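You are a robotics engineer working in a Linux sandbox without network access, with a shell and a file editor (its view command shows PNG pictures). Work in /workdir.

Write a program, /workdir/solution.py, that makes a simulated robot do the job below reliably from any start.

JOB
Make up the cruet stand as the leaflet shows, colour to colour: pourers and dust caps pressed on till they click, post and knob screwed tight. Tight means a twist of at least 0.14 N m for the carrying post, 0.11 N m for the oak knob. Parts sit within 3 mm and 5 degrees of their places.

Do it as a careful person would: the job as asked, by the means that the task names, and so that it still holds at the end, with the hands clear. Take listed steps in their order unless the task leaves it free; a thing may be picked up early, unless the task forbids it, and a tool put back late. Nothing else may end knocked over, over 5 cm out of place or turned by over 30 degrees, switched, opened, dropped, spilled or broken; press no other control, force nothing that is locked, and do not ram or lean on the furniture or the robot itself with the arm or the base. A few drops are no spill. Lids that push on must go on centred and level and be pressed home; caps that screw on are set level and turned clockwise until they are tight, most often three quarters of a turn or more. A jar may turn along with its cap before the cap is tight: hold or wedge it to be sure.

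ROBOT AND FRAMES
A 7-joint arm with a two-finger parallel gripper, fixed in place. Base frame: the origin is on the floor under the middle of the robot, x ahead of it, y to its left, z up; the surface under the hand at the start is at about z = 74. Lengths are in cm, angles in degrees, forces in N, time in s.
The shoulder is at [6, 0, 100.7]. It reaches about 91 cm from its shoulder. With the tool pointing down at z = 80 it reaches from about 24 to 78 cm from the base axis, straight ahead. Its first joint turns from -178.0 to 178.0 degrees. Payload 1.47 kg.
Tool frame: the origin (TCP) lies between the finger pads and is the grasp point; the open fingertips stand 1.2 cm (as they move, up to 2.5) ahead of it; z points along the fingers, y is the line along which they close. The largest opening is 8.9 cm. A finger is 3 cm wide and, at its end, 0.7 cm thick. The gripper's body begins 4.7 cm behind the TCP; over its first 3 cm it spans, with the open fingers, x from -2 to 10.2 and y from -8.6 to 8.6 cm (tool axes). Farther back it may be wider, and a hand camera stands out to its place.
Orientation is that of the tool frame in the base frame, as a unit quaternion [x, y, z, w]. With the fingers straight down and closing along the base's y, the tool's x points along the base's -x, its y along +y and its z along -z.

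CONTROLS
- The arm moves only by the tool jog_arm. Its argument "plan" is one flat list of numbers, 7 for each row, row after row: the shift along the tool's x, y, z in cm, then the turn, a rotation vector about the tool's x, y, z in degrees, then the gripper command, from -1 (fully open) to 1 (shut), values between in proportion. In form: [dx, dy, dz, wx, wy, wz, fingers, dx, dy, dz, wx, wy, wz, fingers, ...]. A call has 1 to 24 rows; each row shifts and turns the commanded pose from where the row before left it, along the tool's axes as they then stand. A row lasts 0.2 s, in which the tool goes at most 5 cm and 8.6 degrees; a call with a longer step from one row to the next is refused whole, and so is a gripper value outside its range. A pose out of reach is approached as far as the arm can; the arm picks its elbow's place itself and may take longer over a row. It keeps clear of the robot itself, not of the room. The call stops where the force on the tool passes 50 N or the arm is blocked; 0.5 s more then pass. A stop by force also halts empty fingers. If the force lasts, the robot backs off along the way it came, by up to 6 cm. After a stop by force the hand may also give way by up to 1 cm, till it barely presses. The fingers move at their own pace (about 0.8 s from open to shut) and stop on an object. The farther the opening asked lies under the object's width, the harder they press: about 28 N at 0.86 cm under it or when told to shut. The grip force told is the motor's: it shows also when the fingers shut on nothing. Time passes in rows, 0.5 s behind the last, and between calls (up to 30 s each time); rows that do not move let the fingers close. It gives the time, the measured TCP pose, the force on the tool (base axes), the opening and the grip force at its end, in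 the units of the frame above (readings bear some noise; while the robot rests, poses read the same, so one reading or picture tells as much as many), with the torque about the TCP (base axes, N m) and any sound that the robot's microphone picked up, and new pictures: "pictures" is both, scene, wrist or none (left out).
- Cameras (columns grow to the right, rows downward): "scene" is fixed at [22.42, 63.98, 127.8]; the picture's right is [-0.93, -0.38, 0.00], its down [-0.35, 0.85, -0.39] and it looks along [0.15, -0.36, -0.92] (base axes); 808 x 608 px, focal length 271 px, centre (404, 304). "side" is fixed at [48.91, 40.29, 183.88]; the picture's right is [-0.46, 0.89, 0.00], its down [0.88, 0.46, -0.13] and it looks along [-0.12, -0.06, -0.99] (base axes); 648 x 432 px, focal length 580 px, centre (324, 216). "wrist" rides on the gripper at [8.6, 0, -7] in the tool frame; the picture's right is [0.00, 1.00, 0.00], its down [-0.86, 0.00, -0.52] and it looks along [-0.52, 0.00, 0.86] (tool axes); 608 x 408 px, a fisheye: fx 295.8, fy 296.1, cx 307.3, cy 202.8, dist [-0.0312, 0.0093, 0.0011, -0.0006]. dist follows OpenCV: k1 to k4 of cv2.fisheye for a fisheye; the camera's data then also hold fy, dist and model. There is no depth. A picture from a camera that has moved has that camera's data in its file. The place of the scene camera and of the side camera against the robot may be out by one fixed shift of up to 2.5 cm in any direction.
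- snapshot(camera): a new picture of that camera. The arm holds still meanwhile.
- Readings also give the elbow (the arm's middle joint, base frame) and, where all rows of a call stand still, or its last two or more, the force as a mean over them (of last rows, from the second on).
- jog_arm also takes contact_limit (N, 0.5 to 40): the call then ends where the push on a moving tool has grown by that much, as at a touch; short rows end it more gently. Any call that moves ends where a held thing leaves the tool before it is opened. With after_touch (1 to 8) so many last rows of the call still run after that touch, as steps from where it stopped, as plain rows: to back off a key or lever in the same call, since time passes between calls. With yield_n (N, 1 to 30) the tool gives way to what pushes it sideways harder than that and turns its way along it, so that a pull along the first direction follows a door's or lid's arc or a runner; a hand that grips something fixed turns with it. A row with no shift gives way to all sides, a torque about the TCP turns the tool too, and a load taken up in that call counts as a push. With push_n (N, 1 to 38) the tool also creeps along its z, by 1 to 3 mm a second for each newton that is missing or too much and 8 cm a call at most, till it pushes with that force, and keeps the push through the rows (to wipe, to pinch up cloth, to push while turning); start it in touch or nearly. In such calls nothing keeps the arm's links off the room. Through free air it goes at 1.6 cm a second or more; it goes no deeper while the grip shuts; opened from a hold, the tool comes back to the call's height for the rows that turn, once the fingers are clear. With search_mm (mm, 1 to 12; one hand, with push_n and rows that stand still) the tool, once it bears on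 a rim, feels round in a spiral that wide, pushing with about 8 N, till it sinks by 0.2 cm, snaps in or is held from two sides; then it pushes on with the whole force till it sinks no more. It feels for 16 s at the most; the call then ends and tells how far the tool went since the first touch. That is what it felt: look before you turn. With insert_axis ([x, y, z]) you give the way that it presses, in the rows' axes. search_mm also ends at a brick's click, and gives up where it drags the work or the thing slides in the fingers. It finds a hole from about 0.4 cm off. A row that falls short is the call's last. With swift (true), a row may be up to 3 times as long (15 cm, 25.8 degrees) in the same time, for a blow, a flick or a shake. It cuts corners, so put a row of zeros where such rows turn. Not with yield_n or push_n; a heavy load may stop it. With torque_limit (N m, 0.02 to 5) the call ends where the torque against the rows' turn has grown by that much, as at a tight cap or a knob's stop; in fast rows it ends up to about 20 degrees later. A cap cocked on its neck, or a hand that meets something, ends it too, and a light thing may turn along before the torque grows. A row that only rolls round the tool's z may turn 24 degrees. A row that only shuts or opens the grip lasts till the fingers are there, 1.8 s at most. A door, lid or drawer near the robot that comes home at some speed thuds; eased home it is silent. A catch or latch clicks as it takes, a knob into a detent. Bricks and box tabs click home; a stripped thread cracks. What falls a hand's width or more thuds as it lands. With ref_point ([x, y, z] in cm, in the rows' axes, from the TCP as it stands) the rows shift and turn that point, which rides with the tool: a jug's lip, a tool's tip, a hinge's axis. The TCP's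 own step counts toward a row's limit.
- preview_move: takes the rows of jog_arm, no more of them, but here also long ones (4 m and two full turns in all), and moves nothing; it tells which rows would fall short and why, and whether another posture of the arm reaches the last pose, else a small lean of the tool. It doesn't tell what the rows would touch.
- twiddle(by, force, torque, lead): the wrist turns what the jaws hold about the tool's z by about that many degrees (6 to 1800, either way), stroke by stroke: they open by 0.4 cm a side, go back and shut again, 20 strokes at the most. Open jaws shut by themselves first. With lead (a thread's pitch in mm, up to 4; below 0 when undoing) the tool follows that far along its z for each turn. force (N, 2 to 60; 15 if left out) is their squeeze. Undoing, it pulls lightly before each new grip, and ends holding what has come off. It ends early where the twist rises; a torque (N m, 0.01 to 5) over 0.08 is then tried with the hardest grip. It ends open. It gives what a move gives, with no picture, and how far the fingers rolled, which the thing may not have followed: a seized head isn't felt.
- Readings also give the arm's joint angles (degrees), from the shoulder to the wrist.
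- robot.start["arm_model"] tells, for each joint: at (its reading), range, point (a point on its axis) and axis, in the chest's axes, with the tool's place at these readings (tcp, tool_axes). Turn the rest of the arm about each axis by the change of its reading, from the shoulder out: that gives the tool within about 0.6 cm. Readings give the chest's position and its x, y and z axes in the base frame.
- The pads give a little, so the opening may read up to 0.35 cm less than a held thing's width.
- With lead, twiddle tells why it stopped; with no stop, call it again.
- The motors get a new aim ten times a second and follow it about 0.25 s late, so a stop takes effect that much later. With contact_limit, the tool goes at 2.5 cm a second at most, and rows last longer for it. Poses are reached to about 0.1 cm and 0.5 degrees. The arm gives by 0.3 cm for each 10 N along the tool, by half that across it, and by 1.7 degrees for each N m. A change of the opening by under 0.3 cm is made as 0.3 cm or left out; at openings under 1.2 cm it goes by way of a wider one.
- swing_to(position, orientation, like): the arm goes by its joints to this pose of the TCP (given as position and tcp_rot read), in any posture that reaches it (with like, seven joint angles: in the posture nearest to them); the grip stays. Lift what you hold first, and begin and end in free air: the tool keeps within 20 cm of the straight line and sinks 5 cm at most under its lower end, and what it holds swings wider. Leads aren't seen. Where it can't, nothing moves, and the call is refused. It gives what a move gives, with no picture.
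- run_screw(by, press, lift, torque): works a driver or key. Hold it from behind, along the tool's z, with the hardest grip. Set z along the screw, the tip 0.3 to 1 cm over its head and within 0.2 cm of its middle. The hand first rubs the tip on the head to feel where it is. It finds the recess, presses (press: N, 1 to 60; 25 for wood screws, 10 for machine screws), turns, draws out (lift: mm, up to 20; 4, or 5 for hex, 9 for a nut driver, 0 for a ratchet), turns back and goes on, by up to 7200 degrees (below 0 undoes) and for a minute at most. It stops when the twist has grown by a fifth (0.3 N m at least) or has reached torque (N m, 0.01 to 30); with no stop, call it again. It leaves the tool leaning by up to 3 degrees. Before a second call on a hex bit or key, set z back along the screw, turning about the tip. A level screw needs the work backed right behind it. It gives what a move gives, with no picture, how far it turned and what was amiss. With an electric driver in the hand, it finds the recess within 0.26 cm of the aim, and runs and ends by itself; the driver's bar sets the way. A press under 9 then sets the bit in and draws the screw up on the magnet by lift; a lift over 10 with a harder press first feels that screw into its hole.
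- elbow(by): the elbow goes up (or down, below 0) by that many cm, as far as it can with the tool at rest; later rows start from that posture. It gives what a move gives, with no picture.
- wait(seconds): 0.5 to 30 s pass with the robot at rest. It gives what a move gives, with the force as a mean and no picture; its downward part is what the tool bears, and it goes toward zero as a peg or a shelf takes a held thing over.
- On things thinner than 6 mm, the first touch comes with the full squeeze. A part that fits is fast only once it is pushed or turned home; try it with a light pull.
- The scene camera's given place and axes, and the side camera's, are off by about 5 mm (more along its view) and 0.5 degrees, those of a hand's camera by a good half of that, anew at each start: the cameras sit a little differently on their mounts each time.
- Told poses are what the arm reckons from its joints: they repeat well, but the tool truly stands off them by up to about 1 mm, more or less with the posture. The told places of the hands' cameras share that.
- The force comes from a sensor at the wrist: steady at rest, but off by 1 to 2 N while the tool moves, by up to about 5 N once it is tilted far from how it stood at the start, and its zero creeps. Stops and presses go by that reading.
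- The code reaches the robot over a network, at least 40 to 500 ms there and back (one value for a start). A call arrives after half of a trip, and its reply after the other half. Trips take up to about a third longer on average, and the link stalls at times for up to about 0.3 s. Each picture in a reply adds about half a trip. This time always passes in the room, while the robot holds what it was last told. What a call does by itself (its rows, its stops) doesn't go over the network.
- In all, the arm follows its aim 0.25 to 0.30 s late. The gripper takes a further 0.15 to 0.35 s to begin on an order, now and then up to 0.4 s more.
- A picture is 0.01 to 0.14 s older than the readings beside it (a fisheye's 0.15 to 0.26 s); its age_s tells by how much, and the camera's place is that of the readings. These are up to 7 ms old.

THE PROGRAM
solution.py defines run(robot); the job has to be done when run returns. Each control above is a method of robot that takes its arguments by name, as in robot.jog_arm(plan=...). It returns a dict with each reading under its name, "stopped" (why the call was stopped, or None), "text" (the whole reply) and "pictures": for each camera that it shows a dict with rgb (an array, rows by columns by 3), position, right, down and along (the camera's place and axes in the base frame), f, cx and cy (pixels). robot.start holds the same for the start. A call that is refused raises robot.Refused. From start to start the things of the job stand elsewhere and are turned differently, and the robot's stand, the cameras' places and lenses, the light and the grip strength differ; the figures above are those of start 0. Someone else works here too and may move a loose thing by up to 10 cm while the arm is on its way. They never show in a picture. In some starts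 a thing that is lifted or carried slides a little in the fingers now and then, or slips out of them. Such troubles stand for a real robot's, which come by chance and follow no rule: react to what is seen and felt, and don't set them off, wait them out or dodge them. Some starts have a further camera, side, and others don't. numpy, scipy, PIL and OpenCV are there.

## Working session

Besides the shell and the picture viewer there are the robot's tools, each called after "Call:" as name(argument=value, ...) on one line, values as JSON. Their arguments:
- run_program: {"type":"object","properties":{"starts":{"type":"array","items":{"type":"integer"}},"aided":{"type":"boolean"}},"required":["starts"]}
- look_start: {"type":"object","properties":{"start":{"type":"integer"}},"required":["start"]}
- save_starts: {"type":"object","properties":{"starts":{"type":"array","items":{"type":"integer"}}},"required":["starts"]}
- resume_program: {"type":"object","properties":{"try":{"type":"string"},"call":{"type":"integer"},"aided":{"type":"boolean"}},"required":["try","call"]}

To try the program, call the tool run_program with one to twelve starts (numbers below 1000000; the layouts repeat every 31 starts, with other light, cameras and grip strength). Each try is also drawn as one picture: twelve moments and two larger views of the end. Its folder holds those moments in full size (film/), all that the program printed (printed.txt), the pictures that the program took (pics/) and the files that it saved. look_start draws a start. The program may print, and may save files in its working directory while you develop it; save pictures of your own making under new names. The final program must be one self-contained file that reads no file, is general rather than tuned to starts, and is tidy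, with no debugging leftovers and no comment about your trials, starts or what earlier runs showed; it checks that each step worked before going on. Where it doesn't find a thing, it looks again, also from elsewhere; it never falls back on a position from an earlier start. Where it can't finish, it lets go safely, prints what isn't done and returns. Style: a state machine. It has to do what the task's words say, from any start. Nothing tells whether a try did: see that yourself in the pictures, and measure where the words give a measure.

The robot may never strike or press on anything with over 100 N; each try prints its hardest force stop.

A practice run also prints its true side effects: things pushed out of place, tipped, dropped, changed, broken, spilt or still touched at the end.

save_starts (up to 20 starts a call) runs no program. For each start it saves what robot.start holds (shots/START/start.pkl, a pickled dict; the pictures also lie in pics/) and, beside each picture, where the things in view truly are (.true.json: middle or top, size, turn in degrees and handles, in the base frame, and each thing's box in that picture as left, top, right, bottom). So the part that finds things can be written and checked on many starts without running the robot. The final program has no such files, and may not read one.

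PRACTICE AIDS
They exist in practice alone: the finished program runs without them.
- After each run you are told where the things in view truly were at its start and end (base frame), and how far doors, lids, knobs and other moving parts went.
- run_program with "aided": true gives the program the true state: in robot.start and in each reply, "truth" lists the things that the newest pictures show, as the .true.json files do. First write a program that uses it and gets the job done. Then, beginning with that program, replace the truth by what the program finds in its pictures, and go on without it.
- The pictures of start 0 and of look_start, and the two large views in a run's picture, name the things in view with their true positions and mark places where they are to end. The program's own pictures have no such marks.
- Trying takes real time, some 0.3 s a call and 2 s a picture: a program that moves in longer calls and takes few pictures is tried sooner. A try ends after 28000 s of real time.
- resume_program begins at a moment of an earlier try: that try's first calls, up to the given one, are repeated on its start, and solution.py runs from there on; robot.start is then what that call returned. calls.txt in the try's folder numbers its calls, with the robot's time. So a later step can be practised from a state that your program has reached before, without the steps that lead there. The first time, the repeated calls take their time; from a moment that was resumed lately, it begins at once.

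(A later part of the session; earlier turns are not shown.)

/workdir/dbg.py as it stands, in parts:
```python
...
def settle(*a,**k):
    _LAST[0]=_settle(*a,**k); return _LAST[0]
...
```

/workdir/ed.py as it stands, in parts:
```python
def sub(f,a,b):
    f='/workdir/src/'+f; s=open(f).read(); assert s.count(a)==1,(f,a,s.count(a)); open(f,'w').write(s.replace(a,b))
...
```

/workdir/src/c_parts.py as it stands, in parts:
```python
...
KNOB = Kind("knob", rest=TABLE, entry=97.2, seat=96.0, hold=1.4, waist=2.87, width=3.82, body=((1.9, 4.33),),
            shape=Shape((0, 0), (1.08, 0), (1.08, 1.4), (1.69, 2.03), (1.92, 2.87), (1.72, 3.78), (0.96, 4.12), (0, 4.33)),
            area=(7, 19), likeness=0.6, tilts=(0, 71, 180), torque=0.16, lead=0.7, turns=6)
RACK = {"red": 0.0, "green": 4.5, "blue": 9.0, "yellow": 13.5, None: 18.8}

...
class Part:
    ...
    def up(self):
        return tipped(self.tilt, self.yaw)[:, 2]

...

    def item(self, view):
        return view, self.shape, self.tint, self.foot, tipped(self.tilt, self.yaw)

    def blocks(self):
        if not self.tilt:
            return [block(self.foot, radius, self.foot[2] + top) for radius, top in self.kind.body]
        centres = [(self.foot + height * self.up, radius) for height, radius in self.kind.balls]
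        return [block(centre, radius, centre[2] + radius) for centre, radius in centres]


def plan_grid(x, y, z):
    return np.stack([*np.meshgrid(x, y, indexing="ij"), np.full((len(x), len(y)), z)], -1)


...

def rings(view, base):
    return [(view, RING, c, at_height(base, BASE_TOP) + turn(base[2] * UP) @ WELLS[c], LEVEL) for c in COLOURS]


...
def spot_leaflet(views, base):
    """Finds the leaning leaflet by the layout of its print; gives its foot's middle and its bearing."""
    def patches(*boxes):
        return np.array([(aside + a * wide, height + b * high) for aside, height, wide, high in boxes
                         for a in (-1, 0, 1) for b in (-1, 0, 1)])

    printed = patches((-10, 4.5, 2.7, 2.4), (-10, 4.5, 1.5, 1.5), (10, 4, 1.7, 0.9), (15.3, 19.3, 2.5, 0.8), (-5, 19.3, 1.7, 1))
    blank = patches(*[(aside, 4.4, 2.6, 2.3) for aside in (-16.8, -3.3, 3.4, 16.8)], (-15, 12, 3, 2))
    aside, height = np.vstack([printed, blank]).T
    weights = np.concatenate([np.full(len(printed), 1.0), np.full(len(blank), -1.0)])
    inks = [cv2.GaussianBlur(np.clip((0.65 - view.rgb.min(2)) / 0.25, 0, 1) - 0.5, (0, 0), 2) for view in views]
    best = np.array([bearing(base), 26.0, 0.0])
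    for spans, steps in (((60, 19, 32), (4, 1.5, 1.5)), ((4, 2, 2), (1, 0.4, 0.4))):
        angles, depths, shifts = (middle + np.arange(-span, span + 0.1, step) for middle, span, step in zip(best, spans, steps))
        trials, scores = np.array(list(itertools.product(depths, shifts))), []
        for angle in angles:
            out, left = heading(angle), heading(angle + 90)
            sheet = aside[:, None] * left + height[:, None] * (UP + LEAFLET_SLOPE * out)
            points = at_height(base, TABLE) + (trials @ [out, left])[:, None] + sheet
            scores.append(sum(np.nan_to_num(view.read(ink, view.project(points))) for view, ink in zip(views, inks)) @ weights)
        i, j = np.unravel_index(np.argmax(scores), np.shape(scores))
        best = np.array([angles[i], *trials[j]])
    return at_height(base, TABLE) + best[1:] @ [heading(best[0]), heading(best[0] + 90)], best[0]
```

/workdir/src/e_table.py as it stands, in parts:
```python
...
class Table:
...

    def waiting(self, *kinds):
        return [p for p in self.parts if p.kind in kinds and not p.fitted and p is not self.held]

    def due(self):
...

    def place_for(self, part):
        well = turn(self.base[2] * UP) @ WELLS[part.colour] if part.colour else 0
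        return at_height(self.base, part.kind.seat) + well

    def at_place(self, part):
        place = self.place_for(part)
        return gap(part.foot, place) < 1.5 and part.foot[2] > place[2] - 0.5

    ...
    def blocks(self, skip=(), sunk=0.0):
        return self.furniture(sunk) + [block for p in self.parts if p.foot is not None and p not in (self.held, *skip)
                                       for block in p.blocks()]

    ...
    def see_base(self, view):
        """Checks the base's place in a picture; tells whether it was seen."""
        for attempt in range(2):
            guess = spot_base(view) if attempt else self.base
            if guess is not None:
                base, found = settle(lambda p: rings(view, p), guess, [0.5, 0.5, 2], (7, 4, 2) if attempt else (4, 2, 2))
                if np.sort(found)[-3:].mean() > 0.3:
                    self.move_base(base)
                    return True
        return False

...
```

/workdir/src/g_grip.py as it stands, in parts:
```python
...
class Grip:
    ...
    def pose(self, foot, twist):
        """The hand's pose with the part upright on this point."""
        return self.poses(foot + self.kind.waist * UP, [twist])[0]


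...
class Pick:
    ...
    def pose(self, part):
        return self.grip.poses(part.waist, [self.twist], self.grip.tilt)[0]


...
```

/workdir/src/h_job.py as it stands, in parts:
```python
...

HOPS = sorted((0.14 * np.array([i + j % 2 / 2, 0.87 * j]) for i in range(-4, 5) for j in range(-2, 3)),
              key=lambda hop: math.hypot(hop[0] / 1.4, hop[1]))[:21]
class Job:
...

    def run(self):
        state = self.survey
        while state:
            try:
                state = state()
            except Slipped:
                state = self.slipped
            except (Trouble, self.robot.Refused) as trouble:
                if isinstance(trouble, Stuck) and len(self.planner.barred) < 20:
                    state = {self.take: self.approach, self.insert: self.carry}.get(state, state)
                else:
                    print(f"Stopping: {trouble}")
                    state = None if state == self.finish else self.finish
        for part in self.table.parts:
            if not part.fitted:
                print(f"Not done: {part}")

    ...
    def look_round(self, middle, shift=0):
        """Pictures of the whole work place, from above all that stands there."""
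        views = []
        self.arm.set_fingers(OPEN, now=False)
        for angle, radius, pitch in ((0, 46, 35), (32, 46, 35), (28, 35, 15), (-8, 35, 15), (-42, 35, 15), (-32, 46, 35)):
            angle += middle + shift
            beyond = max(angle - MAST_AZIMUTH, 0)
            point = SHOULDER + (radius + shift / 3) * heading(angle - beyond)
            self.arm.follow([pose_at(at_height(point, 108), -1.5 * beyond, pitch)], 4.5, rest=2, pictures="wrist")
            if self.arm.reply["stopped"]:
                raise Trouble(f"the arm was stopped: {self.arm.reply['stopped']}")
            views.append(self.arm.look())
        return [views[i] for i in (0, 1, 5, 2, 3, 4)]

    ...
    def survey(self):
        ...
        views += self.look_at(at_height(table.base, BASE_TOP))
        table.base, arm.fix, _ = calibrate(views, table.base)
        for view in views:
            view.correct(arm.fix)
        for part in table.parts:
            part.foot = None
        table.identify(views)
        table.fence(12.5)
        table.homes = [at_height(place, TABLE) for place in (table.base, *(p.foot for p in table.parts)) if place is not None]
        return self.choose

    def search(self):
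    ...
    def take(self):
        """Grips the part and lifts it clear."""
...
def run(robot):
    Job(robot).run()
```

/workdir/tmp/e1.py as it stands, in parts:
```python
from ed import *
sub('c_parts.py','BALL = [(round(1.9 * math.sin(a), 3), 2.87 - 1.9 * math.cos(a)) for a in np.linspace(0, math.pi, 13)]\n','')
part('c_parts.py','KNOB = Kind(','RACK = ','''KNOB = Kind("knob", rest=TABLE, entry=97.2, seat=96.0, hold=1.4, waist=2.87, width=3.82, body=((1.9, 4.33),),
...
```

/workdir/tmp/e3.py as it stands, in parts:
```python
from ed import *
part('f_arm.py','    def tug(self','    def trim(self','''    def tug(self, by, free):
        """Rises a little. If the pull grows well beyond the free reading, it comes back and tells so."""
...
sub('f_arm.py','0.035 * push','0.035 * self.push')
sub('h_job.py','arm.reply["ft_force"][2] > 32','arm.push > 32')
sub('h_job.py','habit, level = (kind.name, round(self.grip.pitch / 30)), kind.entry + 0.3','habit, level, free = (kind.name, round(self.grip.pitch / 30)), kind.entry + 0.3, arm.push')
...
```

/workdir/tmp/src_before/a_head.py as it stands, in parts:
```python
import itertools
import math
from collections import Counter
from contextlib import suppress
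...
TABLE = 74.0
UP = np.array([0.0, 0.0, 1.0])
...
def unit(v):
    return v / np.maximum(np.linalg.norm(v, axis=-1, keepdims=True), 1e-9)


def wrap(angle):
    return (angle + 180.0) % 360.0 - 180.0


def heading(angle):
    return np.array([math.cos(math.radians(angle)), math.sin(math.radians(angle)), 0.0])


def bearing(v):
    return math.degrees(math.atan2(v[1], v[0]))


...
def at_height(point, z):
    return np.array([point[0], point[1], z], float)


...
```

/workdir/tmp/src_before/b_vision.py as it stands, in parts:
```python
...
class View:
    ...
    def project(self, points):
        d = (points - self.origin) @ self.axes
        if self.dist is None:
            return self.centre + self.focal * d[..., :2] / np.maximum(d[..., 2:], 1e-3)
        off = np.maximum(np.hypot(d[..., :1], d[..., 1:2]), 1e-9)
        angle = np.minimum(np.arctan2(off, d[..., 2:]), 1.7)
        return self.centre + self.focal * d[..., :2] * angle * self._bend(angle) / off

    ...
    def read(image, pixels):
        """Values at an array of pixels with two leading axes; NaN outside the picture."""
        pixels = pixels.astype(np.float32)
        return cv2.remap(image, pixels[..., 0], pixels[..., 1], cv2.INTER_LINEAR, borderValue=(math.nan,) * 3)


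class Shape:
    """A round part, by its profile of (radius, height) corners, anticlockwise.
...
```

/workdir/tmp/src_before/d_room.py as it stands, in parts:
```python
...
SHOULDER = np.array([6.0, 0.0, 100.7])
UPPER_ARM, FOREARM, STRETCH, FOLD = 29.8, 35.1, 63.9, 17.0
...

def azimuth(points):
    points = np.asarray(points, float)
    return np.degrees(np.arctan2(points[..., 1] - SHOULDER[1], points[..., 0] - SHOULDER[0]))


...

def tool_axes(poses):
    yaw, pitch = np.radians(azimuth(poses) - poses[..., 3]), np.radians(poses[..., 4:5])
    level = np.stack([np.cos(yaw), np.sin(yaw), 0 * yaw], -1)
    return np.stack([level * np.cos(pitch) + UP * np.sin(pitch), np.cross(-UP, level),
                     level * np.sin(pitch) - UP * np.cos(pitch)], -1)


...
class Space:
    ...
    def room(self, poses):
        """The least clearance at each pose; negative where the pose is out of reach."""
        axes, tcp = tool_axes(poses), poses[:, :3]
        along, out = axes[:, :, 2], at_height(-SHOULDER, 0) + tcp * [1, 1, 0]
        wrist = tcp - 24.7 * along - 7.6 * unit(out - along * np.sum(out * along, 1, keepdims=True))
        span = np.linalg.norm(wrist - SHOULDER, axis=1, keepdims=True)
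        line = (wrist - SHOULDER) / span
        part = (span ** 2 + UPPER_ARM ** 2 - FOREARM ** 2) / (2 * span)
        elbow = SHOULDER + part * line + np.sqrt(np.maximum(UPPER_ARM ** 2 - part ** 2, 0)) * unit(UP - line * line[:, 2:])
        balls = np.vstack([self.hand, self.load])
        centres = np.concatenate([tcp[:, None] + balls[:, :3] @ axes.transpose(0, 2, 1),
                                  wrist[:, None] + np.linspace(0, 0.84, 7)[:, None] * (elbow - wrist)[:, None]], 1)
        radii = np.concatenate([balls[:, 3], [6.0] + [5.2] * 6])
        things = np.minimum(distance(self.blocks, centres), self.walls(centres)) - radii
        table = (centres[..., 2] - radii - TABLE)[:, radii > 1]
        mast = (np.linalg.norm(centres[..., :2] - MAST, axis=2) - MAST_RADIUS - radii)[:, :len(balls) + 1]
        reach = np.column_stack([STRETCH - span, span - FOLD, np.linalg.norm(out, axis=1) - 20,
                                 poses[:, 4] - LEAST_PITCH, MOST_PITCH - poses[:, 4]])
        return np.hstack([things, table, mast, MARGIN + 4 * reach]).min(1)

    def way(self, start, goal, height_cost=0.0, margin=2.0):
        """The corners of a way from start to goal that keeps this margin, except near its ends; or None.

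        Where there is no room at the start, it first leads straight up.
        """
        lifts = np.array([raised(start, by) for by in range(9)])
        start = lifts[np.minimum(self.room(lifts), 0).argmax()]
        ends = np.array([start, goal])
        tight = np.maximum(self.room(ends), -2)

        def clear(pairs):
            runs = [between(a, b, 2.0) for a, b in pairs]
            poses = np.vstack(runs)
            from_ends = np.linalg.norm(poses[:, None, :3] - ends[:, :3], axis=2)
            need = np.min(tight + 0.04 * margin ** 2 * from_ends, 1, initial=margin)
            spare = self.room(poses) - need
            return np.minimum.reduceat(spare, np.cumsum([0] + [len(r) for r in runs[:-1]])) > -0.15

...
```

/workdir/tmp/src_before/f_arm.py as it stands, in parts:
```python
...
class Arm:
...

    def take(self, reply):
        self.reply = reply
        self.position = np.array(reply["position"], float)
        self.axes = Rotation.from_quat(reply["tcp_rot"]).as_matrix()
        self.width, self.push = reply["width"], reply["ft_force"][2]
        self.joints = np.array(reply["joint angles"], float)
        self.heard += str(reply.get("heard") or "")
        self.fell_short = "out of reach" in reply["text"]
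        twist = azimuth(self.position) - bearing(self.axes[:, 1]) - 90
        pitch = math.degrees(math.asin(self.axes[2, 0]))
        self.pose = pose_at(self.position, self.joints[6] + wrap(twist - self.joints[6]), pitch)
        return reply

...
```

```bash
cd /workdir && ./p - <<'E'
from ed import *
sub('a_head.py','''import itertools
import math
''','''"""Makes up the cruet stand in the leaflet's order: post, cruets, collars, pourers, dust caps, knob.

The job is a state machine (class Job). After survey, each part goes through

    choose -> approach -> take -> carry -> insert -> (press or screw) -> check

Where a step doesn't work out, search, inspect, drag, park, push and slipped lead back into
that round. finish lets go of what is held and takes the hand clear.
"""
import itertools
import math
''')
sub('a_head.py','''def wrap(angle):
''','''def wrap(angle):
    """The same angle between -180 and 180."""
''')
sub('a_head.py','''def heading(angle):
''','''def heading(angle):
    """The level direction that has this bearing."""
''')
sub('a_head.py','''def bearing(v):
''','''def bearing(v):
    """The angle of a direction from the x axis, as seen from above."""
''')
sub('c_parts.py','''            shape=Shape((0, 0), (1.08, 0), (1.08, 1.4), (1.69, 2.03), (1.92, 2.87), (1.72, 3.78), (0.96, 4.12), (0, 4.33)),
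''','''            shape=Shape((0, 0), (1.08, 0), (1.08, 1.4), (1.69, 2.03), (1.92, 2.87), (1.72, 3.78), (0.96, 4.12),
                        (0, 4.33)),
''')
sub('c_parts.py','''    printed = patches((-10, 4.5, 2.7, 2.4), (-10, 4.5, 1.5, 1.5), (10, 4, 1.7, 0.9), (15.3, 19.3, 2.5, 0.8), (-5, 19.3, 1.7, 1))
''','''    printed = patches((-10, 4.5, 2.7, 2.4), (-10, 4.5, 1.5, 1.5), (10, 4, 1.7, 0.9),
                      (15.3, 19.3, 2.5, 0.8), (-5, 19.3, 1.7, 1))
''')
sub('c_parts.py','''        angles, depths, shifts = (middle + np.arange(-span, span + 0.1, step) for middle, span, step in zip(best, spans, steps))
''','''        angles, depths, shifts = (middle + np.arange(-span, span + 0.1, step)
                                  for middle, span, step in zip(best, spans, steps))
''')
sub('c_parts.py','''            points = at_height(base, TABLE) + (trials @ [out, left])[:, None] + sheet
            scores.append(sum(np.nan_to_num(view.read(ink, view.project(points))) for view, ink in zip(views, inks)) @ weights)
''','''            points = at_height(base, TABLE) + (trials @ [out, left])[:, None] + sheet
            inked = sum(np.nan_to_num(view.read(ink, view.project(points))) for view, ink in zip(views, inks))
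            scores.append(inked @ weights)
''')
sub('c_parts.py','''    def item(self, view):
''','''    def item(self, view):
        """Its outline in a view, as settle takes it."""
''')
sub('c_parts.py','''    def blocks(self):
''','''    def blocks(self):
        """The obstacles that cover it."""
''')
sub('c_parts.py','''def plan_grid(x, y, z):
''','''def plan_grid(x, y, z):
    """A grid of points at the level z."""
''')
sub('c_parts.py','''def rings(view, base):
''','''def rings(view, base):
    """The outlines of the base's coloured rings in a view, as settle takes them."""
''')
sub('d_room.py','''def azimuth(points):
''','''def azimuth(points):
    """The bearing of points from the shoulder."""
''')
sub('d_room.py','''def tool_axes(poses):
''','''def tool_axes(poses):
    """The tool's x, y and z, as columns, at each pose."""
''')
sub('d_room.py','''        elbow = SHOULDER + part * line + np.sqrt(np.maximum(UPPER_ARM ** 2 - part ** 2, 0)) * unit(UP - line * line[:, 2:])
''','''        rise = np.sqrt(np.maximum(UPPER_ARM ** 2 - part ** 2, 0))
        elbow = SHOULDER + part * line + rise * unit(UP - line * line[:, 2:])
''')
sub('d_room.py','Where there is no room at the start, it first leads straight up.','Where there is no room at its beginning, it first leads straight up.')
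sub('e_table.py','''                base, found = settle(lambda p: rings(view, p), guess, [0.5, 0.5, 2], (7, 4, 2) if attempt else (4, 2, 2))
''','''                reaches = (7, 4, 2) if attempt else (4, 2, 2)
                base, found = settle(lambda p: rings(view, p), guess, [0.5, 0.5, 2], reaches)
''')
sub('e_table.py','''    def waiting(self, *kinds):
''','''    def waiting(self, *kinds):
        """The parts of these kinds that are neither fitted nor held."""
''')
sub('e_table.py','''    def place_for(self, part):
''','''    def place_for(self, part):
        """Where the part's foot is to end."""
''')
sub('e_table.py','''    def at_place(self, part):
''','''    def at_place(self, part):
        """Whether the part is in or on its place, though it may not be home."""
''')
sub('f_arm.py','''    def take(self, reply):
''','''    def take(self, reply):
        """Takes over the readings of a reply."""
''')
sub('h_job.py','''        for angle, radius, pitch in ((0, 46, 35), (32, 46, 35), (28, 35, 15), (-8, 35, 15), (-42, 35, 15), (-32, 46, 35)):
''','''        for angle, radius, pitch in LOOKOUTS:
''')
sub('h_job.py','''HOPS = sorted(''','''# Bearing from the base's, distance from the shoulder and pitch, for a look at the whole work place.
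LOOKOUTS = ((0, 46, 35), (32, 46, 35), (28, 35, 15), (-8, 35, 15), (-42, 35, 15), (-32, 46, 35))
# Steps aside, nearest first, for a part that comes down on a rim.
HOPS = sorted(''')
sub('h_job.py','''        table.homes = [at_height(place, TABLE) for place in (table.base, *(p.foot for p in table.parts)) if place is not None]
''','''        table.homes = [at_height(place, TABLE) for place in (table.base, *(p.foot for p in table.parts))
                       if place is not None]
''')
sub('h_job.py','''    def run(self):
''','''    def run(self):
        """Goes from state to state, and tells at the end what isn't done."""
''')
E
./build.sh dbg.py; awk 'length>120' src/*.py; grep -n "#" src/*.py | grep -v -- "-----" | cut -c1-170
```

```text
1770 solution.py
src/a_head.py:21:# Lengths are in cm, angles in degrees unless a name says otherwise.
src/b_vision.py:5:# Hue at which a tint begins, is full, begins to fade and ends; least saturation.
src/b_vision.py:163:    # The tint tells which edge it is; the plain colours tell where it lies.
src/c_parts.py:17:    rest: float            # where it waits
src/c_parts.py:18:    entry: float           # where it first meets the stand
src/c_parts.py:19:    seat: float            # where it ends
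src/c_parts.py:20:    hold: float            # the fingertips when it is gripped upright
src/c_parts.py:21:    waist: float           # the middle of what is gripped
src/c_parts.py:22:    width: float           # between the fingers
src/c_parts.py:23:    body: tuple            # cylinders (radius, top) that cover it
src/c_parts.py:24:    shape: Shape = None    # its coloured or wooden piece, as far as it shows when it waits
src/c_parts.py:25:    area: tuple = None     # least and most of that piece that a camera sees, in cm2
src/c_parts.py:26:    likeness: float = 0    # least share of that piece's outline to believe in it
src/c_parts.py:27:    whole: Shape = None    # all of that piece
src/c_parts.py:28:    tilts: tuple = (0,)    # at which it comes to rest after a fall
src/c_parts.py:29:    torque: float = 0      # N m to screw it home
src/c_parts.py:30:    lead: float = 0        # of its thread, in mm
src/c_parts.py:31:    turns: float = 0       # that its thread takes
src/c_parts.py:78:    yaw: float = 0.0       # the bearing towards which it is tilted
src/c_parts.py:79:    astray: bool = False   # it was dropped or put down, and may rest any way round
src/d_room.py:4:# A pose is (x, y, z, twist, pitch). At twist 0 the camera is on the side away from the
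src/d_room.py:5:# shoulder; pitch tips the fingers towards the camera's side.
src/d_room.py:11:MAST_AZIMUTH = 105     # further left, the forearm passes the robot's mast only with the elbow swung right
src/d_room.py:13:FINGERTIP = 2.5        # ahead of the TCP, with the fingers nearly shut
src/d_room.py:14:MARGIN = 0.4           # the least room in which to take or fit a part
src/e_table.py:140:        # From afar, a collar has nearly the outline of the knob.
src/g_grip.py:7:ODD_PITCHES = (-30, -25, -20, -10, 0, 10, 20, 35, 50, 60)     # from end to end of what the table allows
src/g_grip.py:8:SLACK = 1.8            # by how much the fingers open wider than a part
src/g_grip.py:9:DETOUR = 16            # the cost of setting a part down to take it again
src/g_grip.py:17:    waist: np.ndarray      # in the tool's frame
src/g_grip.py:18:    pitch: float           # of the hand when the part is upright
src/g_grip.py:19:    tilt: float = 0        # of the part towards the camera's side, as it was taken
src/h_job.py:5:# Bearing from the base's, distance from the shoulder and pitch, for a look at the whole work place.
src/h_job.py:7:# Steps aside, nearest first, for a part that comes down on a rim.
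src/h_job.py:47:    # ---- moving
src/h_job.py:90:    # ---- looking
src/h_job.py:166:    # ---- holding
src/h_job.py:191:    # ---- states
src/h_job.py:429:                # Tight so soon, it is cocked on its thread.
```

Call:
run_program(starts=[83,84,85,86,87,88,89,90,91,92,93,94], aided=true)

```text
start 83: the program ran to its end; ended at 986 s after 326 calls; force stops 0; side effects: none; picture: runs/041_start83/film.png
truly, at the start (base frame, cm): marble cruet base middle [3.9, 56.5, 76.1], turned -5.0 degrees; olive oil cruet middle [-16.7, 67.2, 80.9], turned 133.0 degrees; cork drip collar middle [34.4, 36.6, 74.5], turned 167.0 degrees; sunflower oil cruet middle [-13.0, 34.5, 80.9], turned 77.0 degrees; cork drip collar middle [28.0, 45.0, 74.5], turned 14.0 degrees; wine vinegar cruet middle [-4.5, 36.3, 80.9], turned 105.0 degrees; cork drip collar middle [18.8, 48.6, 74.5], turned -12.0 degrees; rice vinegar cruet middle [-13.0, 42.8, 80.9], turned 34.0 degrees; cork drip collar middle [15.6, 41.2, 74.5], turned 100.0 degrees; carrying post middle [42.8, 62.5, 84.7], turned -90.0 degrees; green pourer middle [28.5, 62.7, 79.0], turned 0.0 degrees; green dust cap middle [19.8, 56.2, 74.9], turned 116.0 degrees; yellow pourer middle [37.5, 62.6, 79.0], turned 0.0 degrees; yellow dust cap middle [56.5, 52.5, 74.9], turned -88.0 degrees; red pourer middle [24.0, 62.7, 79.0], turned 0.0 degrees; red dust cap middle [32.3, 76.4, 74.9], turned -93.0 degrees
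truly, at the end (base frame, cm): marble cruet base middle [3.9, 56.5, 76.1], turned -5.0 degrees; olive oil cruet middle [-0.4, 61.6, 82.1], turned 121.0 degrees; cork drip collar middle [-0.4, 61.6, 86.9], turned -150.0 degrees; sunflower oil cruet middle [9.0, 60.9, 82.1], turned 24.0 degrees; cork drip collar middle [9.0, 60.8, 86.9], turned 20.0 degrees; wine vinegar cruet middle [-1.2, 52.2, 82.1], turned 76.0 degrees; cork drip collar middle [-1.2, 52.2, 86.9], turned 34.0 degrees; rice vinegar cruet middle [8.2, 51.4, 82.1], turned 11.0 degrees; cork drip collar middle [8.2, 51.4, 86.9], turned 111.0 degrees; carrying post middle [3.9, 56.5, 87.0], turned -66.0 degrees; green pourer middle [-0.4, 61.6, 90.8], turned 62.0 degrees; green dust cap middle [-0.4, 61.6, 93.9], turned 136.0 degrees; yellow pourer middle [9.0, 60.9, 90.8], turned 43.0 degrees; yellow dust cap middle [9.0, 60.9, 93.9], turned -47.0 degrees; red pourer middle [-1.2, 52.2, 90.8], turned 3.0 degrees; red dust cap middle [-1.2, 52.2, 93.9], turned -67.0 degrees

start 84: the program ran to its end; ended at 936 s after 287 calls; force stops 0; side effects: none; picture: runs/041_start84/film.png
truly, at the start (base frame, cm): marble cruet base middle [7.8, 51.2, 76.1], turned -3.0 degrees; olive oil cruet middle [5.2, 34.0, 80.9], turned 150.0 degrees; cork drip collar middle [18.6, 31.5, 74.5], turned 12.0 degrees; sunflower oil cruet middle [-20.2, 45.5, 80.9], turned 115.0 degrees; cork drip collar middle [51.2, 55.3, 74.5], turned 136.0 degrees; wine vinegar cruet middle [-6.8, 31.3, 80.9], turned 83.0 degrees; cork drip collar middle [54.5, 43.6, 74.5], turned -179.0 degrees; rice vinegar cruet middle [-18.8, 57.1, 80.9], turned -140.0 degrees; cork drip collar middle [26.8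, 34.6, 74.5], turned -6.0 degrees; carrying post middle [42.3, 57.5, 84.7], turned -90.0 degrees; green pourer middle [28.0, 57.5, 79.0], turned 0.0 degrees; green dust cap middle [27.7, 72.8, 74.9], turned 168.0 degrees; yellow pourer middle [37.0, 57.5, 79.0], turned 0.0 degrees; yellow dust cap middle [-9.2, 48.0, 74.9], turned -132.0 degrees; red pourer middle [23.5, 57.5, 79.0], turned 0.0 degrees; red dust cap middle [26.6, 65.2, 74.9], turned -7.0 degrees
truly, at the end (base frame, cm): marble cruet base middle [7.8, 51.2, 76.1], turned -3.0 degrees; olive oil cruet middle [3.3, 56.1, 82.1], turned 148.0 degrees; cork drip collar middle [12.1, 46.4, 86.9], turned 14.0 degrees; sunflower oil cruet middle [12.8, 55.6, 82.1], turned 68.0 degrees; cork drip collar middle [12.8, 55.7, 86.9], turned 169.0 degrees; wine vinegar cruet middle [2.9, 46.7, 82.1], turned -15.0 degrees; cork drip collar middle [3.3, 56.1, 86.9], turned -127.0 degrees; rice vinegar cruet middle [12.1, 46.3, 82.1], turned -171.0 degrees; cork drip collar middle [2.8, 46.7, 86.9], turned 20.0 degrees; carrying post middle [7.8, 51.2, 87.0], turned -60.0 degrees; green pourer middle [3.3, 56.1, 90.8], turned 72.0 degrees; green dust cap middle [3.3, 56.1, 93.9], turned 164.0 degrees; yellow pourer middle [12.8, 55.6, 90.8], turned 41.0 degrees; yellow dust cap middle [12.8, 55.6, 93.9], turned -160.0 degrees; red pourer middle [2.9, 46.7, 90.8], turned -2.0 degrees; red dust cap middle [2.9, 46.7, 93.9], turned 134.0 degrees

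start 85: the program ran to its end; ended at 871 s after 270 calls; force stops 0; side effects: none; picture: runs/041_start85/film.png
truly, at the start (base frame, cm): marble cruet base middle [32.4, 37.9, 76.1], turned -123.0 degrees; olive oil cruet middle [9.8, 56.0, 80.9], turned -90.0 degrees; cork drip collar middle [53.3, 46.1, 74.5], turned -17.0 degrees; sunflower oil cruet middle [39.6, 55.5, 80.9], turned 33.0 degrees; cork drip collar middle [54.1, 23.5, 74.5], turned 127.0 degrees; wine vinegar cruet middle [24.5, 51.8, 80.9], turned 75.0 degrees; cork drip collar middle [76.0, 34.7, 74.5], turned 136.0 degrees; rice vinegar cruet middle [34.1, 61.0, 80.9], turned 146.0 degrees; cork drip collar middle [47.1, 26.0, 74.5], turned -19.0 degrees; carrying post middle [70.7, 18.5, 84.7], turned -146.0 degrees; green pourer middle [62.7, 30.3, 79.0], turned -56.0 degrees; green dust cap middle [60.4, 12.6, 74.9], turned -108.0 degrees; yellow pourer middle [67.8, 22.8, 79.0], turned -56.0 degrees; yellow dust cap middle [37.2, 20.7, 74.9], turned -133.0 degrees; red pourer middle [60.1, 34.0, 79.0], turned -56.0 degrees; red dust cap middle [60.3, -0.1, 74.9], turned -114.0 degrees
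truly, at the end (base frame, cm): marble cruet base middle [32.4, 37.9, 76.1], turned -123.0 degrees; olive oil cruet middle [38.9, 39.5, 82.1], turned -136.0 degrees; cork drip collar middle [25.9, 36.5, 86.9], turned 9.0 degrees; sunflower oil cruet middle [33.8, 31.5, 82.1], turned 23.0 degrees; cork drip collar middle [31.0, 44.5, 86.9], turned -150.0 degrees; wine vinegar cruet middle [31.0, 44.5, 82.1], turned 65.0 degrees; cork drip collar middle [38.9, 39.5, 86.9], turned -122.0 degrees; rice vinegar cruet middle [25.9, 36.5, 82.1], turned 132.0 degrees; cork drip collar middle [33.8, 31.6, 86.9], turned -4.0 degrees; carrying post middle [32.4, 37.9, 87.0], turned -102.0 degrees; green pourer middle [38.9, 39.5, 90.8], turned 16.0 degrees; green dust cap middle [38.9, 39.5, 93.9], turned -71.0 degrees; yellow pourer middle [33.8, 31.5, 90.8], turned -28.0 degrees; yellow dust cap middle [33.8, 31.5, 93.9], turned -119.0 degrees; red pourer middle [31.0, 44.5, 90.8], turned -28.0 degrees; red dust cap middle [31.0, 44.5, 93.9], turned -53.0 degrees

start 86: the program ran to its end; ended at 975 s after 289 calls; force stops 0; side effects: none; picture: runs/041_start86/film.png
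truly, at the start (base frame, cm): marble cruet base middle [32.3, 50.8, 76.1], turned 39.0 degrees; olive oil cruet middle [38.3, 65.4, 80.9], turned 152.0 degrees; cork drip collar middle [45.6, 33.0, 74.5], turned -100.0 degrees; sunflower oil cruet middle [24.0, 37.6, 80.9], turned 172.0 degrees; cork drip collar middle [38.8, 28.7, 74.5], turned -41.0 degrees; wine vinegar cruet middle [2.5, 67.1, 80.9], turned 131.0 degrees; cork drip collar middle [74.4, 11.1, 74.5], turned 107.0 degrees; rice vinegar cruet middle [8.9, 50.1, 80.9], turned -163.0 degrees; cork drip collar middle [59.1, 16.9, 74.5], turned -85.0 degrees; carrying post middle [65.0, 25.8, 84.7], turned -133.0 degrees; green pourer middle [54.5, 35.5, 79.0], turned -43.0 degrees; green dust cap middle [38.5, 20.4, 74.9], turned 165.0 degrees; yellow pourer middle [61.1, 29.4, 79.0], turned -43.0 degrees; yellow dust cap middle [71.0, 46.2, 74.9], turned 110.0 degrees; red pourer middle [51.2, 38.5, 79.0], turned -43.0 degrees; red dust cap middle [53.9, 1.3, 74.9], turned 97.0 degrees
truly, at the end (base frame, cm): marble cruet base middle [32.3, 50.8, 76.1], turned 39.0 degrees; olive oil cruet middle [25.7, 51.6, 82.1], turned 128.0 degrees; cork drip collar middle [31.5, 44.3, 86.9], turned -60.0 degrees; sunflower oil cruet middle [32.9, 57.4, 82.1], turned 172.0 degrees; cork drip collar middle [38.8, 50.2, 86.9], turned -66.0 degrees; wine vinegar cruet middle [31.6, 44.3, 82.1], turned 87.0 degrees; cork drip collar middle [25.7, 51.5, 86.9], turned 167.0 degrees; rice vinegar cruet middle [38.9, 50.1, 82.1], turned 127.0 degrees; cork drip collar middle [32.9, 57.5, 86.9], turned -38.0 degrees; carrying post middle [32.3, 50.8, 87.0], turned -94.0 degrees; green pourer middle [25.7, 51.6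, 90.8], turned -49.0 degrees; green dust cap middle [25.7, 51.6, 93.9], turned 172.0 degrees; yellow pourer middle [32.9, 57.4, 90.8], turned 33.0 degrees; yellow dust cap middle [32.9, 57.4, 93.9], turned 143.0 degrees; red pourer middle [31.6, 44.3, 90.8], turned 25.0 degrees; red dust cap middle [31.6, 44.3, 93.9], turned 156.0 degrees

start 87: the program ran to its end; ended at 950 s after 305 calls; force stops 0; side effects: none; picture: runs/041_start87/film.png
truly, at the start (base frame, cm): marble cruet base middle [2.6, 62.9, 76.1], turned 94.0 degrees; olive oil cruet middle [-12.6, 61.5, 80.9], turned 71.0 degrees; cork drip collar middle [4.2, 35.8, 74.5], turned -160.0 degrees; sunflower oil cruet middle [-11.0, 48.5, 80.9], turned -107.0 degrees; cork drip collar middle [51.7, 40.2, 74.5], turned 47.0 degrees; wine vinegar cruet middle [0.5, 43.4, 80.9], turned -109.0 degrees; cork drip collar middle [20.5, 41.8, 74.5], turned 131.0 degrees; rice vinegar cruet middle [-12.6, 70.1, 80.9], turned 61.0 degrees; cork drip collar middle [24.0, 51.9, 74.5], turned 85.0 degrees; carrying post middle [45.3, 66.3, 84.7], turned -83.0 degrees; green pourer middle [31.1, 64.5, 79.0], turned 7.0 degrees; green dust cap middle [20.2, 67.2, 74.9], turned 2.0 degrees; yellow pourer middle [40.0, 65.6, 79.0], turned 7.0 degrees; yellow dust cap middle [17.9, 50.3, 74.9], turned 0.0 degrees; red pourer middle [26.6, 64.0, 79.0], turned 7.0 degrees; red dust cap middle [35.3, 47.5, 74.9], turned 50.0 degrees
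truly, at the end (base frame, cm): marble cruet base middle [2.6, 62.9, 76.1], turned 94.0 degrees; olive oil cruet middle [-1.7, 58.0, 82.1], turned 52.0 degrees; cork drip collar middle [6.9, 67.8, 86.9], turned -174.0 degrees; sunflower oil cruet middle [-2.4, 67.3, 82.1], turned -118.0 degrees; cork drip collar middle [-1.8, 58.0, 86.9], turned 94.0 degrees; wine vinegar cruet middle [7.6, 58.6, 82.1], turned -117.0 degrees; cork drip collar middle [-2.5, 67.3, 86.9], turned 167.0 degrees; rice vinegar cruet middle [6.9, 67.8, 82.1], turned 26.0 degrees; cork drip collar middle [7.6, 58.7, 86.9], turned 133.0 degrees; carrying post middle [2.6, 62.9, 87.0], turned -50.0 degrees; green pourer middle [-1.7, 58.0, 90.8], turned 45.0 degrees; green dust cap middle [-1.7, 58.0, 93.9], turned 102.0 degrees; yellow pourer middle [-2.4, 67.3, 90.8], turned 41.0 degrees; yellow dust cap middle [-2.4, 67.3, 93.9], turned 21.0 degrees; red pourer middle [7.6, 58.6, 90.8], turned 23.0 degrees; red dust cap middle [7.6, 58.6, 93.9], turned 80.0 degrees

start 88: the program ran to its end; ended at 947 s after 305 calls; force stops 0; side effects: none; picture: runs/041_start88/film.png
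truly, at the start (base frame, cm): marble cruet base middle [4.3, 49.1, 76.1], turned 57.0 degrees; olive oil cruet middle [-23.6, 62.3, 80.9], turned -82.0 degrees; cork drip collar middle [8.2, 31.1, 74.5], turned -50.0 degrees; sunflower oil cruet middle [-16.2, 57.1, 80.9], turned 95.0 degrees; cork drip collar middle [40.3, 46.5, 74.5], turned 162.0 degrees; wine vinegar cruet middle [-5.5, 31.6, 80.9], turned -100.0 degrees; cork drip collar middle [25.1, 37.5, 74.5], turned 93.0 degrees; rice vinegar cruet middle [-23.3, 36.5, 80.9], turned -174.0 degrees; cork drip collar middle [48.3, 40.3, 74.5], turned 137.0 degrees; carrying post middle [46.3, 58.0, 84.7], turned -92.0 degrees; green pourer middle [32.0, 58.6, 79.0], turned -2.0 degrees; green dust cap middle [30.7, 40.1, 74.9], turned 116.0 degrees; yellow pourer middle [41.0, 58.2, 79.0], turned -2.0 degrees; yellow dust cap middle [54.8, 36.4, 74.9], turned 96.0 degrees; red pourer middle [27.5, 58.7, 79.0], turned -2.0 degrees; red dust cap middle [41.0, 37.8, 74.9], turned -15.0 degrees
truly, at the end (base frame, cm): marble cruet base middle [4.3, 49.2, 76.1], turned 57.0 degrees; olive oil cruet middle [-2.3, 47.8, 82.1], turned -148.0 degrees; cork drip collar middle [10.7, 50.5, 86.9], turned -61.0 degrees; sunflower oil cruet middle [2.8, 55.6, 82.1], turned 77.0 degrees; cork drip collar middle [2.9, 55.7, 86.9], turned -159.0 degrees; wine vinegar cruet middle [5.7, 42.7, 82.1], turned -120.0 degrees; cork drip collar middle [5.7, 42.8, 86.9], turned 170.0 degrees; rice vinegar cruet middle [10.7, 50.5, 82.1], turned 102.0 degrees; cork drip collar middle [-2.3, 47.8, 86.9], turned -157.0 degrees; carrying post middle [4.3, 49.2, 87.0], turned -56.0 degrees; green pourer middle [-2.3, 47.8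, 90.8], turned 91.0 degrees; green dust cap middle [-2.3, 47.8, 93.9], turned 118.0 degrees; yellow pourer middle [2.8, 55.6, 90.8], turned 62.0 degrees; yellow dust cap middle [2.8, 55.6, 93.9], turned 154.0 degrees; red pourer middle [5.7, 42.7, 90.8], turned 49.0 degrees; red dust cap middle [5.7, 42.7, 93.9], turned 29.0 degrees

start 89: the program ran to its end; ended at 910 s after 279 calls; force stops 0; side effects: none; picture: runs/041_start89/film.png
truly, at the start (base frame, cm): marble cruet base middle [42.6, 5.8, 76.1], turned -173.0 degrees; olive oil cruet middle [49.3, 32.7, 80.9], turned 7.0 degrees; cork drip collar middle [38.0, -21.5, 74.5], turned 16.0 degrees; sunflower oil cruet middle [46.0, 22.6, 80.9], turned 70.0 degrees; cork drip collar middle [32.6, -9.6, 74.5], turned -142.0 degrees; wine vinegar cruet middle [36.1, 22.7, 80.9], turned -89.0 degrees; cork drip collar middle [46.7, -20.0, 74.5], turned -57.0 degrees; rice vinegar cruet middle [30.6, 40.0, 80.9], turned 21.0 degrees; cork drip collar middle [55.3, -38.7, 74.5], turned -103.0 degrees; carrying post middle [57.0, -27.8, 84.7], turned -179.0 degrees; green pourer middle [56.8, -13.5, 79.0], turned -89.0 degrees; green dust cap middle [32.9, -17.6, 74.9], turned -142.0 degrees; yellow pourer middle [56.9, -22.5, 79.0], turned -89.0 degrees; yellow dust cap middle [72.8, -14.4, 74.9], turned 30.0 degrees; red pourer middle [56.7, -9.0, 79.0], turned -89.0 degrees; red dust cap middle [58.5, 5.1, 74.9], turned 151.0 degrees
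truly, at the end (base frame, cm): marble cruet base middle [42.6, 5.8, 76.1], turned -173.0 degrees; olive oil cruet middle [47.9, 1.7, 82.1], turned -39.0 degrees; cork drip collar middle [38.6, 0.5, 86.9], turned 55.0 degrees; sunflower oil cruet middle [38.7, 0.5, 82.1], turned 42.0 degrees; cork drip collar middle [37.3, 9.9, 86.9], turned -84.0 degrees; wine vinegar cruet middle [46.7, 11.0, 82.1], turned -111.0 degrees; cork drip collar middle [46.7, 11.0, 86.9], turned 11.0 degrees; rice vinegar cruet middle [37.4, 9.9, 82.1], turned -30.0 degrees; cork drip collar middle [47.9, 1.7, 86.9], turned -73.0 degrees; carrying post middle [42.6, 5.8, 87.0], turned -150.0 degrees; green pourer middle [47.9, 1.7, 90.8], turned -32.0 degrees; green dust cap middle [47.9, 1.7, 93.9], turned -106.0 degrees; yellow pourer middle [38.7, 0.5, 90.8], turned -65.0 degrees; yellow dust cap middle [38.7, 0.5, 93.9], turned 43.0 degrees; red pourer middle [46.7, 11.0, 90.8], turned -64.0 degrees; red dust cap middle [46.7, 11.0, 93.9], turned 161.0 degrees

start 90: the program ran to its end; ended at 964 s after 278 calls; force stops 0; side effects: none; picture: runs/041_start90/film.png
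truly, at the start (base frame, cm): marble cruet base middle [47.5, 6.5, 76.1], turned -164.0 degrees; olive oil cruet middle [31.4, 12.9, 80.9], turned -45.0 degrees; cork drip collar middle [41.6, -37.0, 74.5], turned -162.0 degrees; sunflower oil cruet middle [63.2, 9.7, 80.9], turned -169.0 degrees; cork drip collar middle [31.3, 1.6, 74.5], turned 35.0 degrees; wine vinegar cruet middle [34.6, 31.2, 80.9], turned 38.0 degrees; cork drip collar middle [43.4, -12.6, 74.5], turned -152.0 degrees; rice vinegar cruet middle [49.2, 34.2, 80.9], turned 99.0 degrees; cork drip collar middle [31.8, -35.7, 74.5], turned -62.0 degrees; carrying post middle [55.6, -30.5, 84.7], turned 174.0 degrees; green pourer middle [57.2, -16.3, 79.0], turned -96.0 degrees; green dust cap middle [44.0, -22.2, 74.9], turned 127.0 degrees; yellow pourer middle [56.2, -25.2, 79.0], turned -96.0 degrees; yellow dust cap middle [42.7, -28.9, 74.9], turned 33.0 degrees; red pourer middle [57.7, -11.8, 79.0], turned -96.0 degrees; red dust cap middle [64.0, -33.6, 74.9], turned -162.0 degrees
truly, at the end (base frame, cm): marble cruet base middle [47.5, 6.5, 76.1], turned -164.0 degrees; olive oil cruet middle [53.4, 3.3, 82.1], turned -79.0 degrees; cork drip collar middle [44.3, 0.7, 86.9], turned -115.0 degrees; sunflower oil cruet middle [44.3, 0.7, 82.1], turned -177.0 degrees; cork drip collar middle [41.8, 9.8, 86.9], turned 89.0 degrees; wine vinegar cruet middle [50.7, 12.4, 82.1], turned 6.0 degrees; cork drip collar middle [50.6, 12.4, 86.9], turned -118.0 degrees; rice vinegar cruet middle [41.7, 9.7, 82.1], turned 76.0 degrees; cork drip collar middle [53.5, 3.3, 86.9], turned -14.0 degrees; carrying post middle [47.5, 6.5, 87.0], turned -149.0 degrees; green pourer middle [53.4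, 3.3, 90.8], turned -25.0 degrees; green dust cap middle [53.4, 3.3, 93.9], turned 161.0 degrees; yellow pourer middle [44.3, 0.7, 90.8], turned -69.0 degrees; yellow dust cap middle [44.3, 0.7, 93.9], turned 73.0 degrees; red pourer middle [50.7, 12.4, 90.8], turned -67.0 degrees; red dust cap middle [50.7, 12.4, 93.9], turned -108.0 degrees

start 91: the program ran to its end; ended at 919 s after 303 calls; force stops 0; side effects: none; picture: runs/041_start91/film.png
truly, at the start (base frame, cm): marble cruet base middle [50.5, 9.8, 76.1], turned -89.0 degrees; olive oil cruet middle [40.3, 42.0, 80.9], turned -157.0 degrees; cork drip collar middle [32.8, 6.5, 74.5], turned 93.0 degrees; sunflower oil cruet middle [55.6, 44.8, 80.9], turned -55.0 degrees; cork drip collar middle [35.7, -19.9, 74.5], turned -22.0 degrees; wine vinegar cruet middle [43.0, 32.3, 80.9], turned -156.0 degrees; cork drip collar middle [41.9, -27.0, 74.5], turned 21.0 degrees; rice vinegar cruet middle [44.3, 23.4, 80.9], turned -72.0 degrees; cork drip collar middle [31.8, -39.1, 74.5], turned -115.0 degrees; carrying post middle [60.0, -28.2, 84.7], turned 177.0 degrees; green pourer middle [60.8, -13.9, 79.0], turned -93.0 degrees; green dust cap middle [36.5, -28.9, 74.9], turned 146.0 degrees; yellow pourer middle [60.3, -22.9, 79.0], turned -93.0 degrees; yellow dust cap middle [54.1, -8.5, 74.9], turned 8.0 degrees; red pourer middle [61.1, -9.4, 79.0], turned -93.0 degrees; red dust cap middle [52.2, -3.9, 74.9], turned 43.0 degrees
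truly, at the end (base frame, cm): marble cruet base middle [50.5, 9.8, 76.1], turned -89.0 degrees; olive oil cruet middle [55.1, 14.6, 82.1], turned 169.0 degrees; cork drip collar middle [45.8, 5.1, 86.9], turned 49.0 degrees; sunflower oil cruet middle [55.2, 5.1, 82.1], turned -111.0 degrees; cork drip collar middle [45.8, 14.4, 86.9], turned 13.0 degrees; wine vinegar cruet middle [45.7, 14.5, 82.1], turned 164.0 degrees; cork drip collar middle [55.1, 5.1, 86.9], turned 24.0 degrees; rice vinegar cruet middle [45.9, 5.0, 82.1], turned -96.0 degrees; cork drip collar middle [55.2, 14.6, 86.9], turned -42.0 degrees; carrying post middle [50.5, 9.8, 87.0], turned -144.0 degrees; green pourer middle [55.1, 14.6, 90.8], turned -13.0 degrees; green dust cap middle [55.1, 14.6, 93.9], turned -153.0 degrees; yellow pourer middle [55.2, 5.1, 90.8], turned -45.0 degrees; yellow dust cap middle [55.2, 5.1, 93.9], turned 14.0 degrees; red pourer middle [45.7, 14.5, 90.8], turned -94.0 degrees; red dust cap middle [45.7, 14.5, 93.9], turned 108.0 degrees

start 92: the program ran to its end; ended at 1051 s after 309 calls; force stops 0; side effects: none; picture: runs/041_start92/film.png
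truly, at the start (base frame, cm): marble cruet base middle [45.0, 49.3, 76.1], turned 138.0 degrees; olive oil cruet middle [17.6, 67.0, 80.9], turned -35.0 degrees; cork drip collar middle [26.8, 46.2, 74.5], turned -30.0 degrees; sunflower oil cruet middle [30.2, 65.0, 80.9], turned 17.0 degrees; cork drip collar middle [62.3, 23.8, 74.5], turned -143.0 degrees; wine vinegar cruet middle [15.7, 53.8, 80.9], turned 71.0 degrees; cork drip collar middle [53.6, 12.5, 74.5], turned -146.0 degrees; rice vinegar cruet middle [50.3, 63.6, 80.9], turned -63.0 degrees; cork drip collar middle [58.8, 6.6, 74.5], turned 127.0 degrees; carrying post middle [71.2, 26.0, 84.7], turned -140.0 degrees; green pourer middle [62.0, 36.9, 79.0], turned -50.0 degrees; green dust cap middle [83.3, 27.0, 74.9], turned 79.0 degrees; yellow pourer middle [67.8, 30.0, 79.0], turned -50.0 degrees; yellow dust cap middle [44.8, 20.8, 74.9], turned 96.0 degrees; red pourer middle [59.1, 40.3, 79.0], turned -50.0 degrees; red dust cap middle [56.4, 17.7, 74.9], turned -46.0 degrees
truly, at the end (base frame, cm): marble cruet base middle [45.0, 49.3, 76.1], turned 138.0 degrees; olive oil cruet middle [45.5, 42.8, 82.1], turned -71.0 degrees; cork drip collar middle [44.6, 56.1, 86.9], turned -61.0 degrees; sunflower oil cruet middle [38.5, 49.0, 82.1], turned -5.0 degrees; cork drip collar middle [51.8, 49.7, 86.9], turned -119.0 degrees; wine vinegar cruet middle [51.8, 49.7, 82.1], turned 16.0 degrees; cork drip collar middle [38.5, 49.0, 86.9], turned -118.0 degrees; rice vinegar cruet middle [44.7, 56.0, 82.1], turned -142.0 degrees; cork drip collar middle [45.6, 42.7, 86.9], turned -167.0 degrees; carrying post middle [45.0, 49.3, 87.0], turned -106.0 degrees; green pourer middle [45.5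, 42.8, 90.8], turned -95.0 degrees; green dust cap middle [45.5, 42.8, 93.9], turned 118.0 degrees; yellow pourer middle [38.5, 49.0, 90.8], turned 11.0 degrees; yellow dust cap middle [38.5, 49.0, 93.9], turned 114.0 degrees; red pourer middle [51.8, 49.7, 90.8], turned -59.0 degrees; red dust cap middle [51.8, 49.7, 93.9], turned -1.0 degrees

start 93: the program ran to its end; ended at 969 s after 315 calls; force stops 0; side effects: none; picture: runs/041_start93/film.png
truly, at the start (base frame, cm): marble cruet base middle [35.4, 41.6, 76.1], turned 26.0 degrees; olive oil cruet middle [7.8, 58.4, 80.9], turned -162.0 degrees; cork drip collar middle [56.7, -3.1, 74.5], turned -57.0 degrees; sunflower oil cruet middle [22.3, 29.5, 80.9], turned -19.0 degrees; cork drip collar middle [55.0, 6.1, 74.5], turned -150.0 degrees; wine vinegar cruet middle [24.2, 64.4, 80.9], turned 113.0 degrees; cork drip collar middle [47.5, 8.2, 74.5], turned -54.0 degrees; rice vinegar cruet middle [12.5, 50.5, 80.9], turned 54.0 degrees; cork drip collar middle [49.1, 18.5, 74.5], turned -105.0 degrees; carrying post middle [70.6, 17.8, 84.7], turned -135.0 degrees; green pourer middle [60.5, 27.9, 79.0], turned -45.0 degrees; green dust cap middle [38.8, 25.7, 74.9], turned 132.0 degrees; yellow pourer middle [66.8, 21.6, 79.0], turned -45.0 degrees; yellow dust cap middle [39.9, 13.2, 74.9], turned 151.0 degrees; red pourer middle [57.3, 31.1, 79.0], turned -45.0 degrees; red dust cap middle [80.5, 16.0, 74.9], turned 84.0 degrees
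truly, at the end (base frame, cm): marble cruet base middle [35.4, 41.6, 76.1], turned 25.0 degrees; olive oil cruet middle [29.1, 43.7, 82.1], turned -129.0 degrees; cork drip collar middle [29.2, 43.7, 86.9], turned 9.0 degrees; sunflower oil cruet middle [37.6, 47.8, 82.1], turned -23.0 degrees; cork drip collar middle [37.7, 47.7, 86.9], turned -113.0 degrees; wine vinegar cruet middle [33.3, 35.4, 82.1], turned 71.0 degrees; cork drip collar middle [33.2, 35.4, 86.9], turned 3.0 degrees; rice vinegar cruet middle [41.9, 39.4, 82.1], turned -21.0 degrees; cork drip collar middle [41.9, 39.4, 86.9], turned -111.0 degrees; carrying post middle [35.4, 41.6, 87.0], turned -104.0 degrees; green pourer middle [29.1, 43.7, 90.8], turned -60.0 degrees; green dust cap middle [29.1, 43.7, 93.9], turned 136.0 degrees; yellow pourer middle [37.6, 47.8, 90.8], turned 32.0 degrees; yellow dust cap middle [37.6, 47.8, 93.9], turned -164.0 degrees; red pourer middle [33.3, 35.4, 90.8], turned 15.0 degrees; red dust cap middle [33.3, 35.4, 93.9], turned 125.0 degrees

start 94: the program ran to its end; ended at 888 s after 289 calls; force stops 0; side effects: none; picture: runs/041_start94/film.png
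truly, at the start (base frame, cm): marble cruet base middle [6.2, 57.8, 76.1], turned 87.0 degrees; olive oil cruet middle [-17.0, 52.8, 80.9], turned 179.0 degrees; cork drip collar middle [49.3, 33.6, 74.5], turned 36.0 degrees; sunflower oil cruet middle [-7.6, 38.6, 80.9], turned 157.0 degrees; cork drip collar middle [27.1, 48.6, 74.5], turned -180.0 degrees; wine vinegar cruet middle [0.5, 40.4, 80.9], turned -19.0 degrees; cork drip collar middle [36.9, 29.1, 74.5], turned -13.0 degrees; rice vinegar cruet middle [24.2, 41.9, 80.9], turned 161.0 degrees; cork drip collar middle [41.8, 49.6, 74.5], turned 171.0 degrees; carrying post middle [46.6, 58.4, 84.7], turned -90.0 degrees; green pourer middle [32.3, 58.3, 79.0], turned 0.0 degrees; green dust cap middle [21.4, 62.3, 74.9], turned -20.0 degrees; yellow pourer middle [41.3, 58.3, 79.0], turned 0.0 degrees; yellow dust cap middle [39.3, 71.1, 74.9], turned -95.0 degrees; red pourer middle [27.8, 58.2, 79.0], turned 0.0 degrees; red dust cap middle [54.4, 59.0, 74.9], turned 165.0 degrees
truly, at the end (base frame, cm): marble cruet base middle [6.2, 57.9, 76.1], turned 87.0 degrees; olive oil cruet middle [1.2, 53.4, 82.1], turned 150.0 degrees; cork drip collar middle [1.2, 53.4, 86.9], turned 82.0 degrees; sunflower oil cruet middle [1.6, 62.7, 82.1], turned 141.0 degrees; cork drip collar middle [11.0, 62.4, 86.9], turned -151.0 degrees; wine vinegar cruet middle [10.7, 53.0, 82.1], turned -32.0 degrees; cork drip collar middle [1.6, 62.8, 86.9], turned 38.0 degrees; rice vinegar cruet middle [11.0, 62.4, 82.1], turned 160.0 degrees; cork drip collar middle [10.7, 53.1, 86.9], turned -149.0 degrees; carrying post middle [6.2, 57.9, 87.0], turned -55.0 degrees; green pourer middle [1.2, 53.4, 90.8],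 turned 49.0 degrees; green dust cap middle [1.2, 53.4, 93.9], turned -71.0 degrees; yellow pourer middle [1.6, 62.7, 90.8], turned 35.0 degrees; yellow dust cap middle [1.6, 62.7, 93.9], turned -65.0 degrees; red pourer middle [10.7, 53.0, 90.8], turned 16.0 degrees; red dust cap middle [10.7, 53.0, 93.9], turned -130.0 degrees
```

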